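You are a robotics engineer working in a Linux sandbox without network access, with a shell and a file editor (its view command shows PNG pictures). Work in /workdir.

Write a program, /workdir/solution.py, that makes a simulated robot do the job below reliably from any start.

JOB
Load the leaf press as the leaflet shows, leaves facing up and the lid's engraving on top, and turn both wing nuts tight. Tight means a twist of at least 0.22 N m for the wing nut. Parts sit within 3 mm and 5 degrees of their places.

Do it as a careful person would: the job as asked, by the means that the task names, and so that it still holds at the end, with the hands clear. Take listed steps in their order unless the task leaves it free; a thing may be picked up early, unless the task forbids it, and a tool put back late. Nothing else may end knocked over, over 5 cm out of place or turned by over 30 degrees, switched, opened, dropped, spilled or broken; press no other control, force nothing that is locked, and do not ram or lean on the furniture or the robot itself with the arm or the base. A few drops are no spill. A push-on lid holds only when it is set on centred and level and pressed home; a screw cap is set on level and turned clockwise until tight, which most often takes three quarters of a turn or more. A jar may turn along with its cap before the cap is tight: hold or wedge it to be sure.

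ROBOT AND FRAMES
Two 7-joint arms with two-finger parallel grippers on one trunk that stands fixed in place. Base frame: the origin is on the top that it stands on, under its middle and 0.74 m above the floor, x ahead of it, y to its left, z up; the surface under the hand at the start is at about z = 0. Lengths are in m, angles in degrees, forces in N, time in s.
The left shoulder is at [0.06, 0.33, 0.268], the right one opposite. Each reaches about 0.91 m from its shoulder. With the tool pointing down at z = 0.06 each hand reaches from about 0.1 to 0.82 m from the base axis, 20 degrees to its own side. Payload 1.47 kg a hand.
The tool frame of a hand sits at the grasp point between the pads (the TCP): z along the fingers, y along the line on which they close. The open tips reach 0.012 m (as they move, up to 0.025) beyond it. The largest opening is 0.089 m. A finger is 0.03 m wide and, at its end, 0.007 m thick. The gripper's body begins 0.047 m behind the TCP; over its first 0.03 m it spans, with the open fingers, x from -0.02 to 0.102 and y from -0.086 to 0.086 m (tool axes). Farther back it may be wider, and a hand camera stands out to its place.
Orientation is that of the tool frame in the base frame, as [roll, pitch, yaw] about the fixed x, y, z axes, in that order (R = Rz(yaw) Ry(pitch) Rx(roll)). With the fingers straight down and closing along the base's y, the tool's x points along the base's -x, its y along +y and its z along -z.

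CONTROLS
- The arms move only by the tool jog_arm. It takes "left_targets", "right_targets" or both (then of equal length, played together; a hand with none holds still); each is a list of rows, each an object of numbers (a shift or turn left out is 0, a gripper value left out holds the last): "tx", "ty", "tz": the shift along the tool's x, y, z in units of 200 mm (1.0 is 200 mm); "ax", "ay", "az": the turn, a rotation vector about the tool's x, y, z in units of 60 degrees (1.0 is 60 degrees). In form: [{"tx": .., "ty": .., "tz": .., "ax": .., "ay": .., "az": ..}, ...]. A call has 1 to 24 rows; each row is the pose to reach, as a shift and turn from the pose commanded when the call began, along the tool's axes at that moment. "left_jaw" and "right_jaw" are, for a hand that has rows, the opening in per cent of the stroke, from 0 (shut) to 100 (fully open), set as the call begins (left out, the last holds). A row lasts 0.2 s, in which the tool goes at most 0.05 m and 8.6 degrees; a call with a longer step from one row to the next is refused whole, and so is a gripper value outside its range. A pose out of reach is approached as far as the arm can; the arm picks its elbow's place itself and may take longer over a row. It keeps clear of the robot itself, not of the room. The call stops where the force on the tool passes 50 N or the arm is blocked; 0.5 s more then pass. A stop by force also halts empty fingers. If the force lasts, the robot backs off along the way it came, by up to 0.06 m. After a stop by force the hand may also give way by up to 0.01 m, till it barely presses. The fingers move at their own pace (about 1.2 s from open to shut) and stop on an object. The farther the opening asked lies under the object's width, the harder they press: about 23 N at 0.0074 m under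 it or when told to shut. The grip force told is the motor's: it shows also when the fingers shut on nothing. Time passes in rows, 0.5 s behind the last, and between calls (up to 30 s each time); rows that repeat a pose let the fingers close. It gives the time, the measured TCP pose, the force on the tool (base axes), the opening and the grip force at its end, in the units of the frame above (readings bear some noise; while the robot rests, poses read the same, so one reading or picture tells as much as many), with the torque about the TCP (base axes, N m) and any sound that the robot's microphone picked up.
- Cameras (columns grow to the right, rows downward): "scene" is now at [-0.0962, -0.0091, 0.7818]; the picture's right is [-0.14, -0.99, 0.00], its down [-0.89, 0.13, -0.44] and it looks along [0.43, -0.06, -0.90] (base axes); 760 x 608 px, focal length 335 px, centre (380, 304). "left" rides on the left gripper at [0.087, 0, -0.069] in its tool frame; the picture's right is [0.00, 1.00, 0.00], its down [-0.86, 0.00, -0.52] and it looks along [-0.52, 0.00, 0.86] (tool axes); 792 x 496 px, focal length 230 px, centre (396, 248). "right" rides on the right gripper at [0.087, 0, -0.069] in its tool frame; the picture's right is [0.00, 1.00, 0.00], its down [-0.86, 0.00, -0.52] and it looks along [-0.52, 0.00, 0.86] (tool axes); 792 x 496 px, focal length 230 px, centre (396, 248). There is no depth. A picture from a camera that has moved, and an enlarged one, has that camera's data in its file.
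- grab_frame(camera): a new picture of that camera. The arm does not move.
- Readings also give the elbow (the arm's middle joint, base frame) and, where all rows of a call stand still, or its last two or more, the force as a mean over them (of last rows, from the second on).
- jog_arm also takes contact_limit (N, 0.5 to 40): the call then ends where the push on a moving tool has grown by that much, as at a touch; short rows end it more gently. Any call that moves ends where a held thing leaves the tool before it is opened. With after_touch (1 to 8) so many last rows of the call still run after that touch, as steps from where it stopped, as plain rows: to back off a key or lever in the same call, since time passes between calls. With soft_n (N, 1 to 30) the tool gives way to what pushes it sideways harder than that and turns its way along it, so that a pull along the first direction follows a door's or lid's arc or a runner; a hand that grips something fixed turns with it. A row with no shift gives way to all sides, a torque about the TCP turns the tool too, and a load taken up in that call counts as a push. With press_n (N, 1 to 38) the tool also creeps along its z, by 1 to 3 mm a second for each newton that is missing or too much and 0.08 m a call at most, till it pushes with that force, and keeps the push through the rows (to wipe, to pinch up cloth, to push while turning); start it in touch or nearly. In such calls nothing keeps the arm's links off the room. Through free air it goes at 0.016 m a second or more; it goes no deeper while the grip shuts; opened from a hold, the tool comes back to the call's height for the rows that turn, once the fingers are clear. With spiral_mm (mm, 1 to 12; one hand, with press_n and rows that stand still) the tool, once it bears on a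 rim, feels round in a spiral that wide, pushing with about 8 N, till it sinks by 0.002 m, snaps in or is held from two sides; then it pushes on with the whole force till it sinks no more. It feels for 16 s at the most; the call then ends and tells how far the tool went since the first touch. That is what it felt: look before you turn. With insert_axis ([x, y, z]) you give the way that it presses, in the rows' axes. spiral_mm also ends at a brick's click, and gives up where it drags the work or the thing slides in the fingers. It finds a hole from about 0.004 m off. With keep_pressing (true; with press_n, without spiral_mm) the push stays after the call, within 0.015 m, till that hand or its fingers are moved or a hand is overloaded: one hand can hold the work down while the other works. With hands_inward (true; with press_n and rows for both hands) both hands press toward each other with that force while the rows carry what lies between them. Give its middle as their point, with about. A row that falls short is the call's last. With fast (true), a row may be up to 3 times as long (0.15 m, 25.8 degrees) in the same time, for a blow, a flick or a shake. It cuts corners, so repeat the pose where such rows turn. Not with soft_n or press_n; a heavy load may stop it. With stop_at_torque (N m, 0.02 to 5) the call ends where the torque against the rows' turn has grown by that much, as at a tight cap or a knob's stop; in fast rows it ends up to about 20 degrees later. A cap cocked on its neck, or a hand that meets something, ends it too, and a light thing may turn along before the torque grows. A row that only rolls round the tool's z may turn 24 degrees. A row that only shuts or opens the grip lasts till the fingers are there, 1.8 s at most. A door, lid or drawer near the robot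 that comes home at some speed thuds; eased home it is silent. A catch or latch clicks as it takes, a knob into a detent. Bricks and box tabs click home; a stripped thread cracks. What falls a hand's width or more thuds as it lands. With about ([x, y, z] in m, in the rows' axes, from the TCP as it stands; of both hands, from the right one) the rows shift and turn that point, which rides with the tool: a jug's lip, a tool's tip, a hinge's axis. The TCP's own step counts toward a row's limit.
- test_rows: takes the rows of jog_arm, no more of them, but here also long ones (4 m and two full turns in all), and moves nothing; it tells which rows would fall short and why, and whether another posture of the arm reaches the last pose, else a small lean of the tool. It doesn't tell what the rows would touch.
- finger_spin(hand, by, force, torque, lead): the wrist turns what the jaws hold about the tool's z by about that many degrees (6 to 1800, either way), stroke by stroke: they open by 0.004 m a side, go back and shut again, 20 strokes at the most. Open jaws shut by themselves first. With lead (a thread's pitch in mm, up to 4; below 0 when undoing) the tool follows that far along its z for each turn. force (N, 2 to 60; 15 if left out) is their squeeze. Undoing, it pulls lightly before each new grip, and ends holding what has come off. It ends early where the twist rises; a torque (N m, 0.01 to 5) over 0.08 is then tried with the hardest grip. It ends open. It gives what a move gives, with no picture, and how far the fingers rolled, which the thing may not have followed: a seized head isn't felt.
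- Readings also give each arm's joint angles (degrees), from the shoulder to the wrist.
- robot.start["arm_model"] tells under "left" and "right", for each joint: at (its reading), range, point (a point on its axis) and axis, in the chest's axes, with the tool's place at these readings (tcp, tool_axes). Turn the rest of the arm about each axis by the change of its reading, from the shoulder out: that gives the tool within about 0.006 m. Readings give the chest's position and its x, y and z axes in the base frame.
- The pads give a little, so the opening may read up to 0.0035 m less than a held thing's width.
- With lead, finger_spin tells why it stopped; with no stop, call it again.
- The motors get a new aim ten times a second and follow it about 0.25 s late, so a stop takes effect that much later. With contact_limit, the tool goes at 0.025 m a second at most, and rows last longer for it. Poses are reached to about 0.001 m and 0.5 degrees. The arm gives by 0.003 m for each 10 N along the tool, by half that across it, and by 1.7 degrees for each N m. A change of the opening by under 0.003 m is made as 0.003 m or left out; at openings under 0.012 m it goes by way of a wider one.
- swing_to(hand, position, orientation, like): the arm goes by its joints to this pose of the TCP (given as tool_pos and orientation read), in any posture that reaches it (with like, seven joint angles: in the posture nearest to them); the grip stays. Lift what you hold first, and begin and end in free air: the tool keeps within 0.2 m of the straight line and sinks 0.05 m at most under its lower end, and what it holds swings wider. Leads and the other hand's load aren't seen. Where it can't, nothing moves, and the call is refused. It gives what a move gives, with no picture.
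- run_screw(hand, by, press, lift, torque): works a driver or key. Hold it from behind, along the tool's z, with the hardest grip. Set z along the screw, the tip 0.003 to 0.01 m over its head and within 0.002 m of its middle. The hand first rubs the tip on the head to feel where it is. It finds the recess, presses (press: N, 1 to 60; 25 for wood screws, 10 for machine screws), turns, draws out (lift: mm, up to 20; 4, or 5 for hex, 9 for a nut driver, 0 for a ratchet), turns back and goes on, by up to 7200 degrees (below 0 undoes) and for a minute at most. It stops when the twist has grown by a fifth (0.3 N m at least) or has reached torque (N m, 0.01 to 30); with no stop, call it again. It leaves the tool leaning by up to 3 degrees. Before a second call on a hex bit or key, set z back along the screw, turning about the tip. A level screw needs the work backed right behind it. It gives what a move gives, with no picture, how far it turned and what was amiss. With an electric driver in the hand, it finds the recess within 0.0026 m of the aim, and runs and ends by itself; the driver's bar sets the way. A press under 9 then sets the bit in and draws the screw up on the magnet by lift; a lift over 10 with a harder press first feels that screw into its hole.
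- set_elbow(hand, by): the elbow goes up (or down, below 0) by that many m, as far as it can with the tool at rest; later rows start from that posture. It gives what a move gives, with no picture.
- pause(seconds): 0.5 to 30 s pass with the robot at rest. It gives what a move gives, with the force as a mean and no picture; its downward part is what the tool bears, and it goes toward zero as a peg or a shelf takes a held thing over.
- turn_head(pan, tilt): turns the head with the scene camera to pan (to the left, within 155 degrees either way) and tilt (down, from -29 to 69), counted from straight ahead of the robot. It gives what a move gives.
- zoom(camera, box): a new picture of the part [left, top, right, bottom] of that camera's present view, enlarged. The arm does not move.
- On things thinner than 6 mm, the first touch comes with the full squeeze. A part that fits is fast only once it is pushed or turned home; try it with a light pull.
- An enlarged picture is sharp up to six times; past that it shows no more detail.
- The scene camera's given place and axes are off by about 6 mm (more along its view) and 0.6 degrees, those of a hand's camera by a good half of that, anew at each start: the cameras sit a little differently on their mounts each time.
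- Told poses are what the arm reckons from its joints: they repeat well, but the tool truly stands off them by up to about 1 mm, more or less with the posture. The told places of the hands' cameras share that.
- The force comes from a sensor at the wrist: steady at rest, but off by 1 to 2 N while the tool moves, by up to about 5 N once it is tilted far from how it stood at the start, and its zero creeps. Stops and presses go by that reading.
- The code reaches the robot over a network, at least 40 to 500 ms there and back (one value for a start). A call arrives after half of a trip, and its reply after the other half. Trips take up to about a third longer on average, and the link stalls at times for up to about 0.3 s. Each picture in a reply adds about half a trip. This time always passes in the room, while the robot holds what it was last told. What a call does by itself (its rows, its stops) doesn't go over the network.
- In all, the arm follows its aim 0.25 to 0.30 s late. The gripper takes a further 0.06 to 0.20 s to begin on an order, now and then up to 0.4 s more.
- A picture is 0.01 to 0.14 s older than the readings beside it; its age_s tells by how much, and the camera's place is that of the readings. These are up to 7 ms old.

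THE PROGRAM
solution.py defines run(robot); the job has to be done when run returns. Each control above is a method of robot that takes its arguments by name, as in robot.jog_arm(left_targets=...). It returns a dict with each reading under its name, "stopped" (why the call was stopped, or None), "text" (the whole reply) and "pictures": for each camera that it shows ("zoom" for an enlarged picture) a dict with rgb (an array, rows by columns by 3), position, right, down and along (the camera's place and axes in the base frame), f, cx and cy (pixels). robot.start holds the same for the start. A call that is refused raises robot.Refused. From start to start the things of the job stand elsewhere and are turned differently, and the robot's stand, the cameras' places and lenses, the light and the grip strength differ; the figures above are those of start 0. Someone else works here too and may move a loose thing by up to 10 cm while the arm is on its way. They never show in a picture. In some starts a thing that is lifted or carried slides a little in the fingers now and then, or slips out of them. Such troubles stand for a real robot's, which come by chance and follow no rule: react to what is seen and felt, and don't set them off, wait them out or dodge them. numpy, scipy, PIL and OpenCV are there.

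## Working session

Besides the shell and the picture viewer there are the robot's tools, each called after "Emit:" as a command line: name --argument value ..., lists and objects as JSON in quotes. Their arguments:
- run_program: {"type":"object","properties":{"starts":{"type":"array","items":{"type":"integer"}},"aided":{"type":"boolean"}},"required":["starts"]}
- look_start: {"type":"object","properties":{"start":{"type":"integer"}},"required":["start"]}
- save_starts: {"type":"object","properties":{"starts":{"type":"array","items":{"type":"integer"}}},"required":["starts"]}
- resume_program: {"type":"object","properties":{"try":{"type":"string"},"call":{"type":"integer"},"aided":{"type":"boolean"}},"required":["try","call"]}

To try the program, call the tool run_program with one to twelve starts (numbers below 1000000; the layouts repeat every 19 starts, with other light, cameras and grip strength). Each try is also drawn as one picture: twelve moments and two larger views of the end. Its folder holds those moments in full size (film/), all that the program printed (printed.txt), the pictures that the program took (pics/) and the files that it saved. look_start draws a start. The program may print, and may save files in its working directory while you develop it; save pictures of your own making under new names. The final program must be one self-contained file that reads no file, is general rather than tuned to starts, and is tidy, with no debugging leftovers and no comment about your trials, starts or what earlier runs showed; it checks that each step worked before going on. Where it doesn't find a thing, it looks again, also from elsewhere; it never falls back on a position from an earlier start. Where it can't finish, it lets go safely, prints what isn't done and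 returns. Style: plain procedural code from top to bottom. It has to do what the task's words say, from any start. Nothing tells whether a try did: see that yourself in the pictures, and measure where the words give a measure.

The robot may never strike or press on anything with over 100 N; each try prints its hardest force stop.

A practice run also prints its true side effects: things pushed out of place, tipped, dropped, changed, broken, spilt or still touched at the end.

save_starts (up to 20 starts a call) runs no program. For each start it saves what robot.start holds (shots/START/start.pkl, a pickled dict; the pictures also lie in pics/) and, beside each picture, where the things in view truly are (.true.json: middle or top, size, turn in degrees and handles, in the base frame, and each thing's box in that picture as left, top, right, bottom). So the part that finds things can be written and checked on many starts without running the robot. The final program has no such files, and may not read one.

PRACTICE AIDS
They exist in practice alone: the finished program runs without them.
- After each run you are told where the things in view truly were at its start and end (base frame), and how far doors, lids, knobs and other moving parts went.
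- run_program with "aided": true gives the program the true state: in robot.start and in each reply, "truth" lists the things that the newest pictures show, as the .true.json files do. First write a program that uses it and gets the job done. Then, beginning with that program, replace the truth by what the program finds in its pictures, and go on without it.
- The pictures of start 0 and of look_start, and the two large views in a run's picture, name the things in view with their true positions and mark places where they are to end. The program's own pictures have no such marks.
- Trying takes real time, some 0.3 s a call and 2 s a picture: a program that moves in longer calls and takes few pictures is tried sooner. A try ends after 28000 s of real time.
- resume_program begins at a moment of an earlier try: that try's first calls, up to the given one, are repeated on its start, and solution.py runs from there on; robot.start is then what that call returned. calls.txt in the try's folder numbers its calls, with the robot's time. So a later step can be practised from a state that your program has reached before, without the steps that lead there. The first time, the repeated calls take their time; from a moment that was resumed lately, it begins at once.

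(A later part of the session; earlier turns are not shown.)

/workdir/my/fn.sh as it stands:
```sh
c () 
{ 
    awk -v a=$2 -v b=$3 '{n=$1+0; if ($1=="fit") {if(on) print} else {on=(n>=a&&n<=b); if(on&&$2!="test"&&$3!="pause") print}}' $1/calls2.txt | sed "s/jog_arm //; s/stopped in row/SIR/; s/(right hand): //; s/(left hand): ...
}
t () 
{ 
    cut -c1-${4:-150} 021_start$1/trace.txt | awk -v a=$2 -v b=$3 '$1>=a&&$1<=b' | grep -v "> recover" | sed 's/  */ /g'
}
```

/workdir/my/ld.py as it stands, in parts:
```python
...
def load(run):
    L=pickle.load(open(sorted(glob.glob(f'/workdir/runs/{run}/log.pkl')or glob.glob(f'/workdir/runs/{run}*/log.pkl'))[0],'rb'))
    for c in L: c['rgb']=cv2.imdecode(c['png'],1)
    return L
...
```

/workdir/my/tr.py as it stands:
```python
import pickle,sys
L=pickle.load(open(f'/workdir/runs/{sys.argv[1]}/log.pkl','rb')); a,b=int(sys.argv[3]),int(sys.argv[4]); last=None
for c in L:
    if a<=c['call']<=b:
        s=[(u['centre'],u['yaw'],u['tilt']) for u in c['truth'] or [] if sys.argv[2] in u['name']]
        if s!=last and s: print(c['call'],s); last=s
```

```bash
cd /workdir/runs; . ../my/fn.sh; t 2 148 175 150 | grep -v "find_bolt"; python ../my/tr.py 021_start2 felt 148 175; c 021_start16 448 456; c 021_start16 494 501; c 021_start16 540 546; cd ../my; python - <<'E'
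import pickle,numpy as np
for s in (1,2,5,8,9,11,13,14,15,16,17,18):
    L=pickle.load(open(f'/workdir/runs/021_start{s}/log.pkl','rb')); last={}
    for c in L:
        for u in c['truth'] or []:
            n=u['name']
            if not any(k in n for k in('blotter','lid','base')): continue
            p=np.array(u['centre'])
            if n in last and np.linalg.norm(p-last[n][0])>0.008 and p[2]<0.045 and abs(p[2]-last[n][0][2])<0.004: print(s,n,last[n][1],c['call'],last[n][0],p)
            last[n]=(p,c['call'])
E
```

```text
 152 239.3 = examine l base [345.7 -71.5 24. ] yaw 90.3 lean 0.0 | err [0.7 0.5] yaw 0.3 tilt 0 z [0.009, 0.073]
 155 244.4 !! pick the felt has moved
 155 244.4 > load_layer 1
 161 248.6 = examine l felt [ 227.3 -287.8 28.7] yaw 90.1 lean 0.4 | err [ 0.3 -0.8] yaw 0.1 tilt 0 z [0.021, 0.027]
 168 260.0 = pick l felt [-0.5 -0. 17.1] yaw -270 lean 0 o 0.05 g 2.8
 172 265.5 = measure_held_plate [-1.81 0.04 19.08] [-0.03 0.02 -0.1 ]
150 [([0.423, 0.137, 0.024], -90.0, 0), ([0.227, -0.287, 0.024], -90.0, 0)]
172 [([0.423, 0.137, 0.024], -90.0, 0), ([0.344, -0.04, 0.083], -90.0, 0)]
449 722.4 left n6 {'left_jaw': 52} [398.2,-118.7,130.3] [180.0,-0.1,-64.9] F[0.4,0.4,0.4] T0.02 o0.0462 g0.1 J[7,36,55,102,-34,61,10]  
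450 726.7 left n3 {cl: 6} [398.0,-118.2,42.1] [180.0,-0.1,-65.4] F[0.7,0.2,0.1] T0.02 o0.0462 g0.0 J[11,44,48,104,-41,52,14]  
451 729.5 left n11 {cl: 3} [399.4,-118.2,35.9] [179.9,-0.1,-65.3] F[0.6,0.8,0.8] T0.02 o0.0462 g0.1 J[12,45,48,104,-42,51,14] SIR 10 force
452 731.0 left n4 {} [398.0,-118.1,38.2] [-180.0,-0.1,-65.4] F[0.1,0.4,0.2] T0.01 o0.0462 g0.1 J[12,44,48,104,-42,51,14]  
453 732.8 left n1 {'left_jaw': 0} [398.2,-119.4,42.4] [-180.0,-0.2,-65.4] F[-0.1,0.1,6.1] T0.03 o0.0104 g27.9 J[12,44,48,104,-41,52,14]  
454 734.8 left n1 {'left_jaw': 52} [398.1,-119.4,42.6] [-180.0,0.0,-65.4] F[0.1,0.3,0.3] T0.02 o0.0462 g0.1 J[12,44,48,104,-41,52,14]  
455 735.7 left n1 {'left_jaw': 51} [398.1,-119.4,42.7] [-180.0,0.0,-65.4] F[0.0,0.3,0.4] T0.02 o0.0462 g0.1 J[12,44,48,104,-41,52,14]  
456 737.5 left n5 {} [398.3,-118.2,126.1] [-180.0,0.0,-65.4] F[-0.2,0.6,0.1] T0.03 o0.0462 g0.0 J[8,36,54,102,-33,60,9]  
495 787.5 left n6 {'left_jaw': 52} [398.1,-120.2,129.8] [-179.9,0.0,-66.0] F[0.1,0.4,0.1] T0.02 o0.0462 g0.1 J[8,36,55,101,-34,61,9]  
496 791.8 left n3 {cl: 6} [398.2,-120.3,42.0] [-179.9,0.0,-66.0] F[0.3,0.2,-0.2] T0.03 o0.0462 g0.0 J[12,44,48,103,-42,52,13]  
497 794.7 left n11 {cl: 3} [398.9,-120.5,35.0] [180.0,0.1,-66.0] F[0.6,0.4,0.7] T0.02 o0.0459 g0.1 J[12,45,48,103,-42,52,13] SIR 11 force
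498 796.3 left n4 {} [398.1,-120.2,38.1] [-179.9,0.0,-66.0] F[0.2,0.4,0.1] T0.02 o0.0462 g0.0 J[12,44,48,104,-42,52,13]  
499 798.0 left n1 {'left_jaw': 0} [399.1,-121.7,42.6] [180.0,-0.2,-66.1] F[0.4,0.8,7.9] T0.01 o0.0104 g27.5 J[12,44,48,103,-42,52,13]  
500 800.0 left n1 {'left_jaw': 52} [399.1,-121.7,42.8] [180.0,-0.1,-66.1] F[0.0,0.3,0.0] T0.02 o0.0462 g0.1 J[12,44,48,103,-41,52,13]  
501 801.0 left n1 {'left_jaw': 51} [399.2,-121.7,42.8] [180.0,-0.1,-66.1] F[0.1,0.4,0.1] T0.02 o0.0462 g0.1 J[12,44,48,103,-41,52,13]  
541 852.1 left n6 {'left_jaw': 52} [399.8,-121.1,130.0] [179.9,0.1,-65.1] F[0.3,0.2,-0.1] T0.02 o0.0462 g0.1 J[9,36,54,100,-33,61,9]  
542 856.4 left n3 {cl: 6} [400.3,-121.4,42.4] [180.0,0.1,-65.2] F[0.3,0.3,-0.2] T0.01 o0.0462 g0.1 J[12,44,48,103,-40,52,13]  
543 859.4 left n11 {cl: 3} [400.3,-121.9,33.8] [179.9,0.0,-65.2] F[1.2,-0.3,0.8] T0.01 o0.0459 g0.1 J[13,45,47,103,-41,51,14] SIR 11 force
544 860.9 left n4 {} [400.1,-121.8,36.8] [179.9,0.1,-65.2] F[0.4,0.3,0.0] T0.02 o0.0462 g0.1 J[13,44,47,103,-41,51,14]  
545 862.5 left n1 {'left_jaw': 0} [400.1,-121.8,36.7] [179.9,0.1,-65.2] F[0.4,0.4,0.0] T0.02 o0.0355 g27.3 J[13,44,47,103,-41,51,14]  
1 press base 745 844 [ 0.321 -0.186  0.041] [ 0.329 -0.188  0.041]
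1 red leaf blotter 745 844 [ 0.321 -0.185  0.032] [ 0.329 -0.187  0.032]
1 yellow leaf blotter 745 844 [ 0.321 -0.185  0.037] [ 0.329 -0.187  0.037]
1 green leaf blotter 745 844 [ 0.321 -0.185  0.042] [ 0.329 -0.187  0.042]
2 press base 707 805 [ 0.346 -0.072  0.041] [ 0.363 -0.076  0.041]
2 red leaf blotter 707 805 [ 0.346 -0.073  0.032] [ 0.363 -0.076  0.032]
2 yellow leaf blotter 707 805 [ 0.346 -0.073  0.037] [ 0.364 -0.076  0.037]
2 green leaf blotter 707 805 [ 0.346 -0.073  0.042] [ 0.364 -0.076  0.042]
9 press base 106 122 [ 0.361 -0.146  0.041] [ 0.346 -0.124  0.041]
11 press base 101 117 [ 0.354 -0.076  0.041] [ 0.342 -0.091  0.041]
13 press base 130 146 [ 0.401 -0.124  0.041] [ 0.353 -0.113  0.041]
13 press base 587 680 [ 0.353 -0.113  0.041] [ 0.361 -0.116  0.041]
13 red leaf blotter 587 680 [ 0.353 -0.114  0.032] [ 0.361 -0.116  0.032]
13 yellow leaf blotter 587 680 [ 0.353 -0.114  0.037] [ 0.361 -0.116  0.037]
15 press base 130 146 [ 0.376 -0.162  0.041] [ 0.297 -0.106  0.041]
16 press base 580 677 [ 0.326 -0.073  0.041] [ 0.357 -0.079  0.041]
16 red leaf blotter 580 677 [ 0.327 -0.072  0.032] [ 0.358 -0.079  0.032]
16 yellow leaf blotter 580 677 [ 0.327 -0.073  0.037] [ 0.358 -0.079  0.037]
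16 green leaf blotter 580 677 [ 0.325 -0.072  0.042] [ 0.357 -0.078  0.042]
16 press base 690 714 [ 0.357 -0.079  0.041] [0.336 0.046 0.041]
16 red leaf blotter 690 714 [ 0.358 -0.079  0.032] [0.337 0.046 0.032]
16 yellow leaf blotter 690 714 [ 0.358 -0.079  0.037] [0.336 0.045 0.037]
16 green leaf blotter 690 714 [ 0.357 -0.078  0.042] [0.336 0.047 0.042]
17 press base 107 123 [ 0.4   -0.261  0.041] [ 0.367 -0.282  0.041]
18 press base 257 273 [ 0.349 -0.153  0.041] [ 0.3   -0.177  0.041]
18 green leaf blotter 442 452 [ 0.375 -0.39   0.024] [ 0.331 -0.375  0.023]
18 press base 502 518 [ 0.3   -0.177  0.041] [ 0.272 -0.177  0.041]
18 red leaf blotter 502 518 [ 0.299 -0.176  0.033] [ 0.272 -0.176  0.033]
18 yellow leaf blotter 502 518 [ 0.3   -0.177  0.038] [ 0.272 -0.177  0.038]
```

```bash
cd /workdir/runs; . ../my/fn.sh; c 021_start16 652 673; c 021_start9 580 760 | grep -B9 -A9 "torque" | head -24
```

```text
652 1066.0 left n1 {'left_jaw': 0} [327.1,-143.1,104.8] [-179.6,-0.2,29.3] F[-0.3,1.0,-0.2] T0.03 o0.0033 g25.5 J[28,27,36,108,-20,52,104]  
653 1067.3 left n2 {} [327.0,-143.1,104.7] [180.0,-0.3,29.3] F[-1.5,3.9,9.7] T0.03 o0.0033 g24.8 J[28,27,36,108,-20,51,104]  
654 1070.4 left n11 {'stop_at_torque': 0.15} [331.2,-144.6,105.3] [-179.3,0.8,-150.3] F[5.0,-1.9,7.5] T0.1 o0.0033 g25.6 J[6,44,66,106,-47,62,-60]  
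655 1071.5 left n2 {} [327.5,-143.9,105.3] [-180.0,0.2,-150.7] F[1.2,-0.9,0.4] T-0.02 o0.0033 g25.9 J[6,44,67,106,-47,63,-60]  
656 1073.2 left n1 {'left_jaw': 51} [326.5,-143.6,105.1] [-180.0,0.2,-150.7] F[0.0,0.1,0.2] T0.02 o0.0459 g0.0 J[6,44,67,106,-47,62,-60]  
657 1076.6 left n13 {} [327.9,-142.6,105.3] [-179.6,0.1,29.4] F[0.0,0.2,0.0] T0.02 o0.0459 g0.0 J[28,27,37,108,-20,52,103]  
658 1078.5 left n1 {'left_jaw': 0} [327.9,-143.6,106.0] [-179.8,0.2,29.3] F[0.1,-2.5,0.8] T0.02 o0.0033 g25.8 J[28,27,37,108,-20,52,103]  
659 1079.7 left n2 {} [328.9,-144.0,105.2] [179.4,0.0,29.4] F[0.5,2.7,18.9] T-0.01 o0.0033 g24.9 J[28,27,36,109,-20,50,104]  
660 1084.9 left n22 {'stop_at_torque': 0.15} [327.5,-147.4,104.5] [179.9,-1.0,-60.2] F[1.0,-5.4,14.9] T0.07 o0.0033 g25.2 J[15,34,52,108,-33,54,22]  
661 1090.1 left n22 {'stop_at_torque': 0.15} [323.6,-145.8,103.7] [-179.5,-0.4,-150.7] F[-4.0,-3.0,16.1] T0.07 o0.0033 g25.1 J[5,45,67,107,-47,62,-59]  
662 1092.0 left n2 {} [328.3,-142.4,104.9] [180.0,-0.2,-150.3] F[0.0,0.1,-1.0] T0.12 o0.0033 g25.7 J[5,45,67,106,-47,63,-60]  
663 1094.4 left n1 {'left_jaw': 51} [326.9,-143.0,104.9] [180.0,-0.1,-150.4] F[0.1,0.1,0.0] T0.01 o0.0459 g0.0 J[5,45,67,106,-47,63,-60]  
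664 1097.7 left n13 {} [327.8,-142.3,104.7] [-179.7,0.2,29.2] F[0.1,-0.2,0.7] T0.03 o0.0459 g0.1 J[27,27,37,108,-20,52,104]  
665 1099.7 left n1 {'left_jaw': 0} [327.8,-142.7,104.9] [-179.7,0.2,29.2] F[0.7,-0.3,0.8] T0.02 o0.0033 g25.4 J[27,27,37,108,-20,52,103]  
666 1100.8 left n2 {} [327.6,-143.0,104.3] [179.9,0.1,29.2] F[-1.2,6.3,19.9] T0.02 o0.0033 g25.2 J[27,27,37,109,-21,51,104]  
667 1103.8 left n22 {'stop_at_torque': 0.15} [327.9,-142.0,104.5] [-179.8,-0.3,-2.0] F[-0.4,1.5,2.1] T0.0 o0.0033 g25.6 J[23,29,42,108,-24,52,75] SIR 9 the torque grew by the 
668 1105.0 left n2 {} [327.9,-142.4,104.0] [-179.9,-0.5,-1.9] F[-3.4,8.9,22.4] T0.05 o0.0033 g24.8 J[23,28,42,109,-24,52,75]  
669 1106.1 left n2 {} [328.2,-142.6,103.9] [180.0,-0.5,-2.6] F[-2.4,7.5,21.8] T0.17 o0.0033 g25.0 J[23,29,42,109,-24,52,74]  
670 1107.3 left n2 {} [328.4,-142.9,103.9] [-179.9,-0.5,-3.5] F[-2.4,5.3,21.1] T0.47 o0.0037 g25.5 J[23,29,42,108,-25,52,74]  
671 1108.4 left n2 {} [328.1,-142.7,104.4] [-179.8,-0.3,-3.7] F[1.0,0.0,1.2] T0.26 o0.0033 g26.1 J[23,29,42,108,-24,52,73]  
672 1110.2 left n1 {'left_jaw': 51} [327.7,-142.5,103.9] [-179.8,-0.4,-4.2] F[0.3,-0.1,0.1] T0.02 o0.0459 g0.1 J[23,29,42,108,-24,52,73]  
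673 1111.5 left n3 {} [327.6,-142.3,133.7] [-179.8,-0.4,-4.2] F[0.3,0.2,0.1] T0.02 o0.0459 g0.1 J[22,26,43,107,-22,56,71]  
597 985.9 left n18 {} [303.4,-119.0,153.7] [179.7,0.1,-60.0] F[-0.6,0.3,-0.2] T-0.02 o0.0032 g25.7 J[22,16,42,114,-13,54,11]  
600 991.3 left n15 {} [347.0,-192.9,121.3] [179.9,-0.4,28.5] F[-0.7,0.4,-0.2] T0.0 o0.0032 g25.5 J[44,32,22,94,-14,57,99]  
601 992.8 left n4 {} [345.6,-193.8,112.7] [-179.8,0.0,29.0] F[-0.6,0.1,-0.1] T-0.01 o0.0032 g25.1 J[44,33,22,94,-14,56,99]  
602 994.5 left n5 {} [346.7,-193.0,113.1] [179.8,0.3,28.5] F[-0.5,0.2,-0.4] T0.0 o0.0032 g25.0 J[43,33,22,94,-14,56,98]  
603 996.1 left n5 {} [346.1,-193.2,113.4] [179.9,-0.4,28.5] F[-0.5,0.3,-0.5] T0.0 o0.0032 g25.2 J[44,33,22,94,-14,56,99]  
605 999.8 left n9 {cl: 3} [346.4,-193.6,108.5] [179.8,-0.2,28.4] F[-0.4,0.8,0.7] T-0.01 o0.0032 g25.3 J[44,33,22,94,-14,55,99] SIR 9 force
606 1001.1 left n3 {} [345.9,-193.3,111.6] [179.8,-0.3,28.5] F[-0.3,0.5,-2.5] T0.0 o0.0032 g25.9 J[44,33,22,94,-14,56,99]  
608 1003.6 left n3 {} [346.8,-193.9,109.7] [179.8,-0.2,28.5] F[-0.4,-1.7,-0.5] T0.03 o0.0032 g25.4 J[44,33,22,94,-14,56,99]  
609 1004.7 left n2 {} [347.4,-193.3,108.3] [179.6,-0.1,28.5] F[-0.8,0.4,7.1] T0.0 o0.0032 g24.9 J[44,33,22,94,-14,55,99]  
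610 1007.6 left n11 {'stop_at_torque': 0.15} [348.0,-192.9,107.7] [-179.5,0.3,-151.3] F[1.0,0.2,6.2] T0.03 o0.0032 g25.3 J[21,44,52,93,-39,62,-67]  
611 1008.7 left n2 {} [346.9,-192.9,108.3] [-179.9,0.3,-151.5] F[-0.2,0.7,-2.8] T-0.03 o0.0032 g25.3 J[21,44,52,92,-39,63,-67]  
612 1010.4 left n1 {'left_jaw': 51} [346.8,-193.4,109.4] [-179.8,0.3,-151.5] F[-0.4,0.1,-0.3] T0.0 o0.046 g0.1 J[21,44,52,92,-38,63,-67]  
613 1013.7 left n13 {} [346.4,-194.1,109.6] [180.0,0.2,28.5] F[-0.6,0.0,0.1] T-0.01 o0.046 g0.0 J[44,33,22,94,-14,56,98]  
614 1015.6 left n1 {'left_jaw': 0} [346.3,-194.0,109.4] [180.0,0.2,28.4] F[-0.6,0.4,0.0] T-0.03 o0.0032 g25.1 J[44,33,22,94,-14,56,98]  
615 1016.7 left n2 {} [346.4,-194.1,109.3] [179.9,0.3,28.4] F[-2.8,3.6,9.2] T-0.02 o0.0032 g25.8 J[44,33,22,94,-14,56,98]  
616 1019.6 left n11 {'stop_at_torque': 0.15} [346.6,-194.6,108.8] [-179.9,0.1,-151.3] F[-1.0,1.8,7.1] T0.03 o0.0032 g25.0 J[22,44,53,92,-39,63,-67]  
617 1020.7 left n2 {} [346.5,-194.3,108.9] [-180.0,0.0,-151.4] F[-0.9,-2.1,-0.1] T0.0 o0.0032 g24.8 J[21,44,53,92,-38,63,-67]  
618 1022.1 left n1 {'left_jaw': 51} [346.8,-193.4,109.4] [179.7,-0.4,-151.4] F[-0.3,0.2,0.0] T-0.01 o0.046 g0.0 J[21,44,53,92,-38,64,-68]  
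619 1025.4 left n13 {} [347.2,-194.4,109.2] [179.9,-0.3,28.7] F[-0.3,0.1,0.0] T0.0 o0.046 g0.0 J[44,33,21,94,-14,56,99]  
620 1027.1 left n1 {'left_jaw': 0} [346.8,-194.0,108.9] [179.9,-0.3,28.6] F[-0.9,0.1,-0.2] T-0.03 o0.0032 g25.5 J[44,33,21,94,-14,56,99]  
621 1028.2 left n2 {} [346.9,-194.2,108.8] [179.8,-0.3,28.6] F[-3.0,3.1,8.9] T-0.02 o0.0032 g25.7 J[44,33,21,94,-14,55,99]  
622 1031.1 left n11 {'stop_at_torque': 0.15} [346.0,-194.6,108.1] [-179.6,-0.2,-151.3] F[-1.9,3.0,8.3] T0.02 o0.0032 g25.4 J[20,45,54,92,-40,63,-66]  
623 1032.2 left n2 {} [346.2,-194.6,108.2] [-179.7,-0.2,-151.4] F[-2.0,-1.9,0.4] T0.02 o0.0032 g25.4 J[21,45,54,92,-40,63,-67]  
624 1033.7 left n1 {'left_jaw': 51} [346.6,-194.5,108.9] [-179.8,0.5,-151.4] F[-0.2,0.1,-0.2] T-0.01 o0.046 g0.0 J[21,45,54,92,-40,64,-66]  
```

```bash
cd /workdir/my; wc -l parts/*.py; cat parts/a_head.py parts/b_pics.py parts/c_plates.py
```

```text
   61 parts/a_head.py
   57 parts/b_pics.py
   94 parts/c_plates.py
  102 parts/d_edges.py
  102 parts/e_nuts.py
   49 parts/f_round.py
  295 parts/g_move.py
  263 parts/h_stock.py
  239 parts/i_handle.py
  423 parts/j_job.py
 1685 total
"""Load the leaf press as its leaflet shows and turn both wing nuts tight."""
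import cv2
import numpy as np
from scipy.ndimage import gaussian_filter, gaussian_filter1d, maximum_filter
from scipy.optimize import least_squares
from scipy.spatial import KDTree
from scipy.spatial.transform import Rotation

LAYERS = ["felt", "red", "yellow", "green", "felt", "lid"]
THICK = {"base": 0.015, "felt": 0.006, "red": 0.005, "yellow": 0.005, "green": 0.005, "lid": 0.012}
LENGTH, WIDTH = 0.180, 0.054
BOLT_SPACING, BOLT_HEIGHT = 0.140, 0.064
BOARD_LENGTH, BOARD_WIDTH, BOARD_TOP, RISER_TOP = 0.615, 0.300, 0.009, 0.021
WASHER_SIZE, WASHER_THICK = 0.022, 0.004
NUT_SPAN, NUT_HEIGHT, HUB_RADIUS, HUB_HEIGHT = 0.0356, 0.019, 0.00665, 0.0094
NUT_LEANS = (0, 90, 117)  # how a nut rests: upright, on the side of its hub, or on its hub's rim and both wings
WING = np.array([(5.6, 2.6), (12, 4.3), (17.5, 10.9), (17.8, 12.2), (17.2, 17.2), (15.6, 19), (12, 19), (5.6, 9.4)]) / 1000
SIDE = {"left": 1, "right": -1}
SHOULDER = {"left": np.array([0.06, 0.33]), "right": np.array([0.06, -0.33])}
FULL_OPENING, CARRY_HEIGHT = 0.089, 0.13
NUT_GRIP_HEIGHT = 0.0272  # of the TCP over an upright nut's middle: the fingertips stay just above the hub
NUT_OPENING = NUT_SPAN + 0.0105
PITCH, FREE_TURN = 0.001, 2160  # of the thread, and the degrees from the bolt's tip down to the washer
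PRESS_DEPTH = 0.006  # aiming so far too low, the arm presses with about 10 N
SEATED, TIGHT = 0.15, 0.35  # N m
UP = np.array([0.0, 0.0, 1.0])

state = {}  # the robot, its newest readings and what has been measured


# ---------------------------------------------------------------- geometry

def turn(axes, angles):
    return Rotation.from_euler(axes, angles, degrees=True).as_matrix()


def heading(vector):
    return np.degrees(np.arctan2(vector[1], vector[0]))


def wrap(angle, period=360):
    return (angle + period / 2) % period - period / 2


def shifted(thing, step):
    """The thing shifted by step[:3] and turned about its own place by step[3:6], in base axes."""
    return dict(thing, at=thing["at"] + step[:3], axes=Rotation.from_rotvec(step[3:6]).as_matrix() @ thing["axes"])


def from_local(thing, points):
    return thing["at"] + np.asarray(points) @ thing["axes"].T


def to_local(thing, points):
    return (np.asarray(points) - thing["at"]) @ thing["axes"]


def tool(hand):
    return {"at": np.array(state[hand + "_tool_pos"]), "axes": turn("xyz", state[hand + "_orientation"])}


# ---------------------------------------------------------------- pictures

def make_view(hand, picture):
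    """A white-balanced picture with the camera's told place; state["mount"] holds the correction to that."""
    rgb = (picture["rgb"] * state["gain"][hand]).astype(np.float32)
    return {"rgb": rgb, "hand": hand, "f": picture["f"], "centre": np.array([picture["cx"], picture["cy"]]),
            "told_at": from_local(tool(hand), state["camera"][hand]),
            "told_axes": np.column_stack([picture["right"], picture["down"], picture["along"]])}


def camera(view, mount=None):
    mount = state["mount"][view["hand"]] if mount is None else mount
    return {"at": view["told_at"] + view["told_axes"] @ mount[:3],
            "axes": view["told_axes"] @ Rotation.from_rotvec(mount[3:]).as_matrix()}


def project(view, points, mount=None):
    local = to_local(camera(view, mount), points)
    return view["centre"] + view["f"] * local[..., :2] / np.maximum(local[..., 2:], 1e-3)


def sample(view, pixels, past_fingers=False):
    """Colours at a 2-D array of pixel places; NaN outside the picture and where the fingers may be in the way."""
    spots = np.clip(pixels - 0.5, -9, 9999).astype(np.float32)
    colours = cv2.remap(view["rgb"], spots, None, cv2.INTER_LINEAR, borderValue=(np.nan,) * 3)
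    if not past_fingers:
        colours[pixels[..., 1] - view["centre"][1] > 0.15 * view["f"]] = np.nan
    return colours


def grid(centre, half, step):
    """Level points round a centre, indexed [x, y]."""
    counts = np.round(np.broadcast_to(half, 2) / step).astype(int)
    x, y = np.meshgrid(*(np.arange(-n, n + 1) * step for n in counts), indexing="ij")
    return centre + np.stack([x, y, 0 * x], -1)


def top_view(views, points):
    """What the views show at a grid of points; later views lie over earlier ones."""
    picture = np.full(points.shape, np.nan, np.float32)
    for view in views:
        pixels = project(view, points)
        middle = np.array(points.shape[:2]) // 2
        shrink = np.linalg.norm(pixels[tuple(middle)] - pixels[tuple(middle + [0, 1])])
        if shrink > 1.2:
            view = dict(view, rgb=cv2.GaussianBlur(view["rgb"], (0, 0), 0.45 * min(shrink, 12)))
        colours = sample(view, pixels)
        picture = np.where(np.isfinite(colours), colours, picture)
    return picture


def peaks(score, spacing, floor, count):
    """Indices of the highest local maxima, best first."""
    found = np.argwhere((score == maximum_filter(score, spacing)) & (score > floor))
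    return [tuple(index) for index in found[np.argsort(-score[tuple(found.T)])][:count]]


# ---------------------------------------------------------------- the board and the plates: base, layers and lid

def ramp(value, low, high):
    return np.nan_to_num(np.clip((value - low) / (high - low), 0, 1))


def colour_masks(picture):
    """Soft masks of the colours that matter. The table, paler than the press, counts half as wood."""
    log = np.log(picture + 5)
    red, green, blue = np.moveaxis(log, -1, 0)
    masks = {"plain": ramp(np.ptp(log, axis=-1), 0.22, 0.12) * ramp(picture.max(-1), 45, 70),
             "teal": ramp(green - red, 0.1, 0.2) * ramp(blue - green, 0.3, 0.2) * ramp(blue - green, -0.2, -0.1),
             "red": ramp(red - green, 0.45, 0.6),
             "yellow": ramp(green - blue, 0.5, 0.7) * ramp(red - green, 0.0, 0.08),
             "green": ramp(green - blue, 0.15, 0.3) * ramp(green - red, 0.05, 0.15)}
    leaves = np.maximum.reduce([masks["red"], masks["yellow"], masks["green"]])
    masks["paper"] = np.maximum(masks["plain"], cv2.dilate(leaves, np.ones((3, 3))))
    warm = (ramp(red - blue, 0.1, 0.2) + ramp(red - blue - state["table_warmth"], 0.05, 0.13)) / 2
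    masks["wood"] = warm * (1 - leaves)
    return masks


def find_plates(views, centre, half):
    """The plates that lie about a centre, at about its height; of each kind the best match comes first."""
    step = 0.002
    points = grid(centre, half, step)
    picture = top_view(views, points)
    masks = dict(colour_masks(picture), light=np.nan_to_num(np.log(picture[..., 0] + 5)))
    shape, size = picture.shape[:2], int(np.hypot(*picture.shape[:2]))
    kinds = {"red": 0.4, "yellow": 0.4, "green": 0.4, "felt": 0.4, "lid": 0.2, "base": 0.17}
    best = {kind: np.zeros((2, *shape)) for kind in kinds}
    for yaw in range(0, 180, 3):
        warp = cv2.getRotationMatrix2D((shape[1] // 2, shape[0] // 2), -yaw, 1)
        warp[:, 2] += size // 2 - np.array(shape[::-1]) // 2
        turned = {name: cv2.warpAffine(mask.astype(np.float32), warp, (size, size)) for name, mask in masks.items()}

        def means(name, box, offsets, axis=0):
            mean = cv2.blur(turned[name], (round(box[1] / step) | 1, round(box[0] / step) | 1))
            return [np.roll(mean, round(offset / step), axis) for offset in offsets]

        def leaves(name):
            return means(name, (0.014, 0.014), (-0.026, 0.026))

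        def filled(name):
            inside = means(name, (0.032, 0.048), (-0.07, -0.035, 0, 0.035, 0.07))
            outside = means(name, (0.006, 0.05), (-0.098, 0.098)) + means(name, (0.17, 0.006), (-0.034, 0.034), 1)
            return np.min(inside, 0) - 0.5 * np.max(outside, 0) - 0.5 * np.mean(outside, 0)

        paper, wood = filled("paper"), filled("wood")
        face = np.min(means("light", (0.01, 0.04), (-0.056, 0.056)), 0)
        engraved = ramp(face - np.max(leaves("light"), 0), 0.1, 0.45)
        scores = {kind: paper * np.min(leaves(kind), 0) for kind in ("red", "yellow", "green")}
        scores.update(felt=paper * np.min(leaves("plain"), 0) * (face < np.log(185)),
                      lid=wood * engraved, base=wood * (1 - engraved))
        for kind, score in scores.items():
            score = cv2.warpAffine(score.astype(np.float32), warp, shape[::-1], flags=cv2.WARP_INVERSE_MAP | cv2.INTER_LINEAR)
            best[kind][1][score > best[kind][0]] = yaw
            best[kind][0] = np.maximum(best[kind][0], score)
    plates = []
    for kind, floor in kinds.items():
        score, yaw = best[kind]
        for index in peaks(gaussian_filter(score, 0.8), 21, floor, 4):
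            if not any(np.all(np.abs(to_local(other, points[index])[:2]) < (0.1, 0.02)) for other in plates):
                plates.append({"kind": kind, "at": points[index], "axes": turn("z", yaw[index]), "score": score[index]})
    return plates


def find_board(views):
    """The teal board, or None. What lies on it counts as board."""
    points = grid(np.array([0.3, -0.17, BOARD_TOP]), (0.26, 0.55), 0.002)
    teal = cv2.morphologyEx((colour_masks(top_view(views, points))["teal"] > 0.5).astype(np.uint8), cv2.MORPH_OPEN, np.ones((5, 5)))
    count, labels, stats, _ = cv2.connectedComponentsWithStats(teal)
    if count < 2:
        return None
    spots = points[labels == 1 + stats[1:, cv2.CC_STAT_AREA].argmax()]
    middle, size, yaw = cv2.minAreaRect(spots[:, :2].astype(np.float32))
    if abs(max(size) - BOARD_LENGTH) > 0.04 or abs(min(size) - BOARD_WIDTH) > 0.025:
        return None
    board = {"at": np.array([*middle, BOARD_TOP]), "axes": turn("z", wrap(yaw, 90))}
    return fit_level(views[:1], board, outline(BOARD_WIDTH, BOARD_LENGTH), (0.006, 0.004))


def balance_colours(view):
    """Takes the brightest patches on the table for white paper, and notes how warm the table then looks."""
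    picture = top_view([view], grid(np.array([0.3, -0.17, RISER_TOP]), (0.17, 0.5), 0.004)).reshape(-1, 3)
    picture = picture[np.isfinite(picture).all(1)]
    low, high = np.percentile(picture[:, 2], [94, 98])
    gain = 230 / np.median(picture[(picture[:, 2] >= low) & (picture[:, 2] <= high)], 0)
    state["gain"][view["hand"]] *= gain
    view["rgb"] *= gain
    warmth = np.log((picture[:, 0] * gain[0] + 5) / (picture[:, 2] * gain[2] + 5))
    state["table_warmth"] = np.median(warmth[warmth > 0.15])
```

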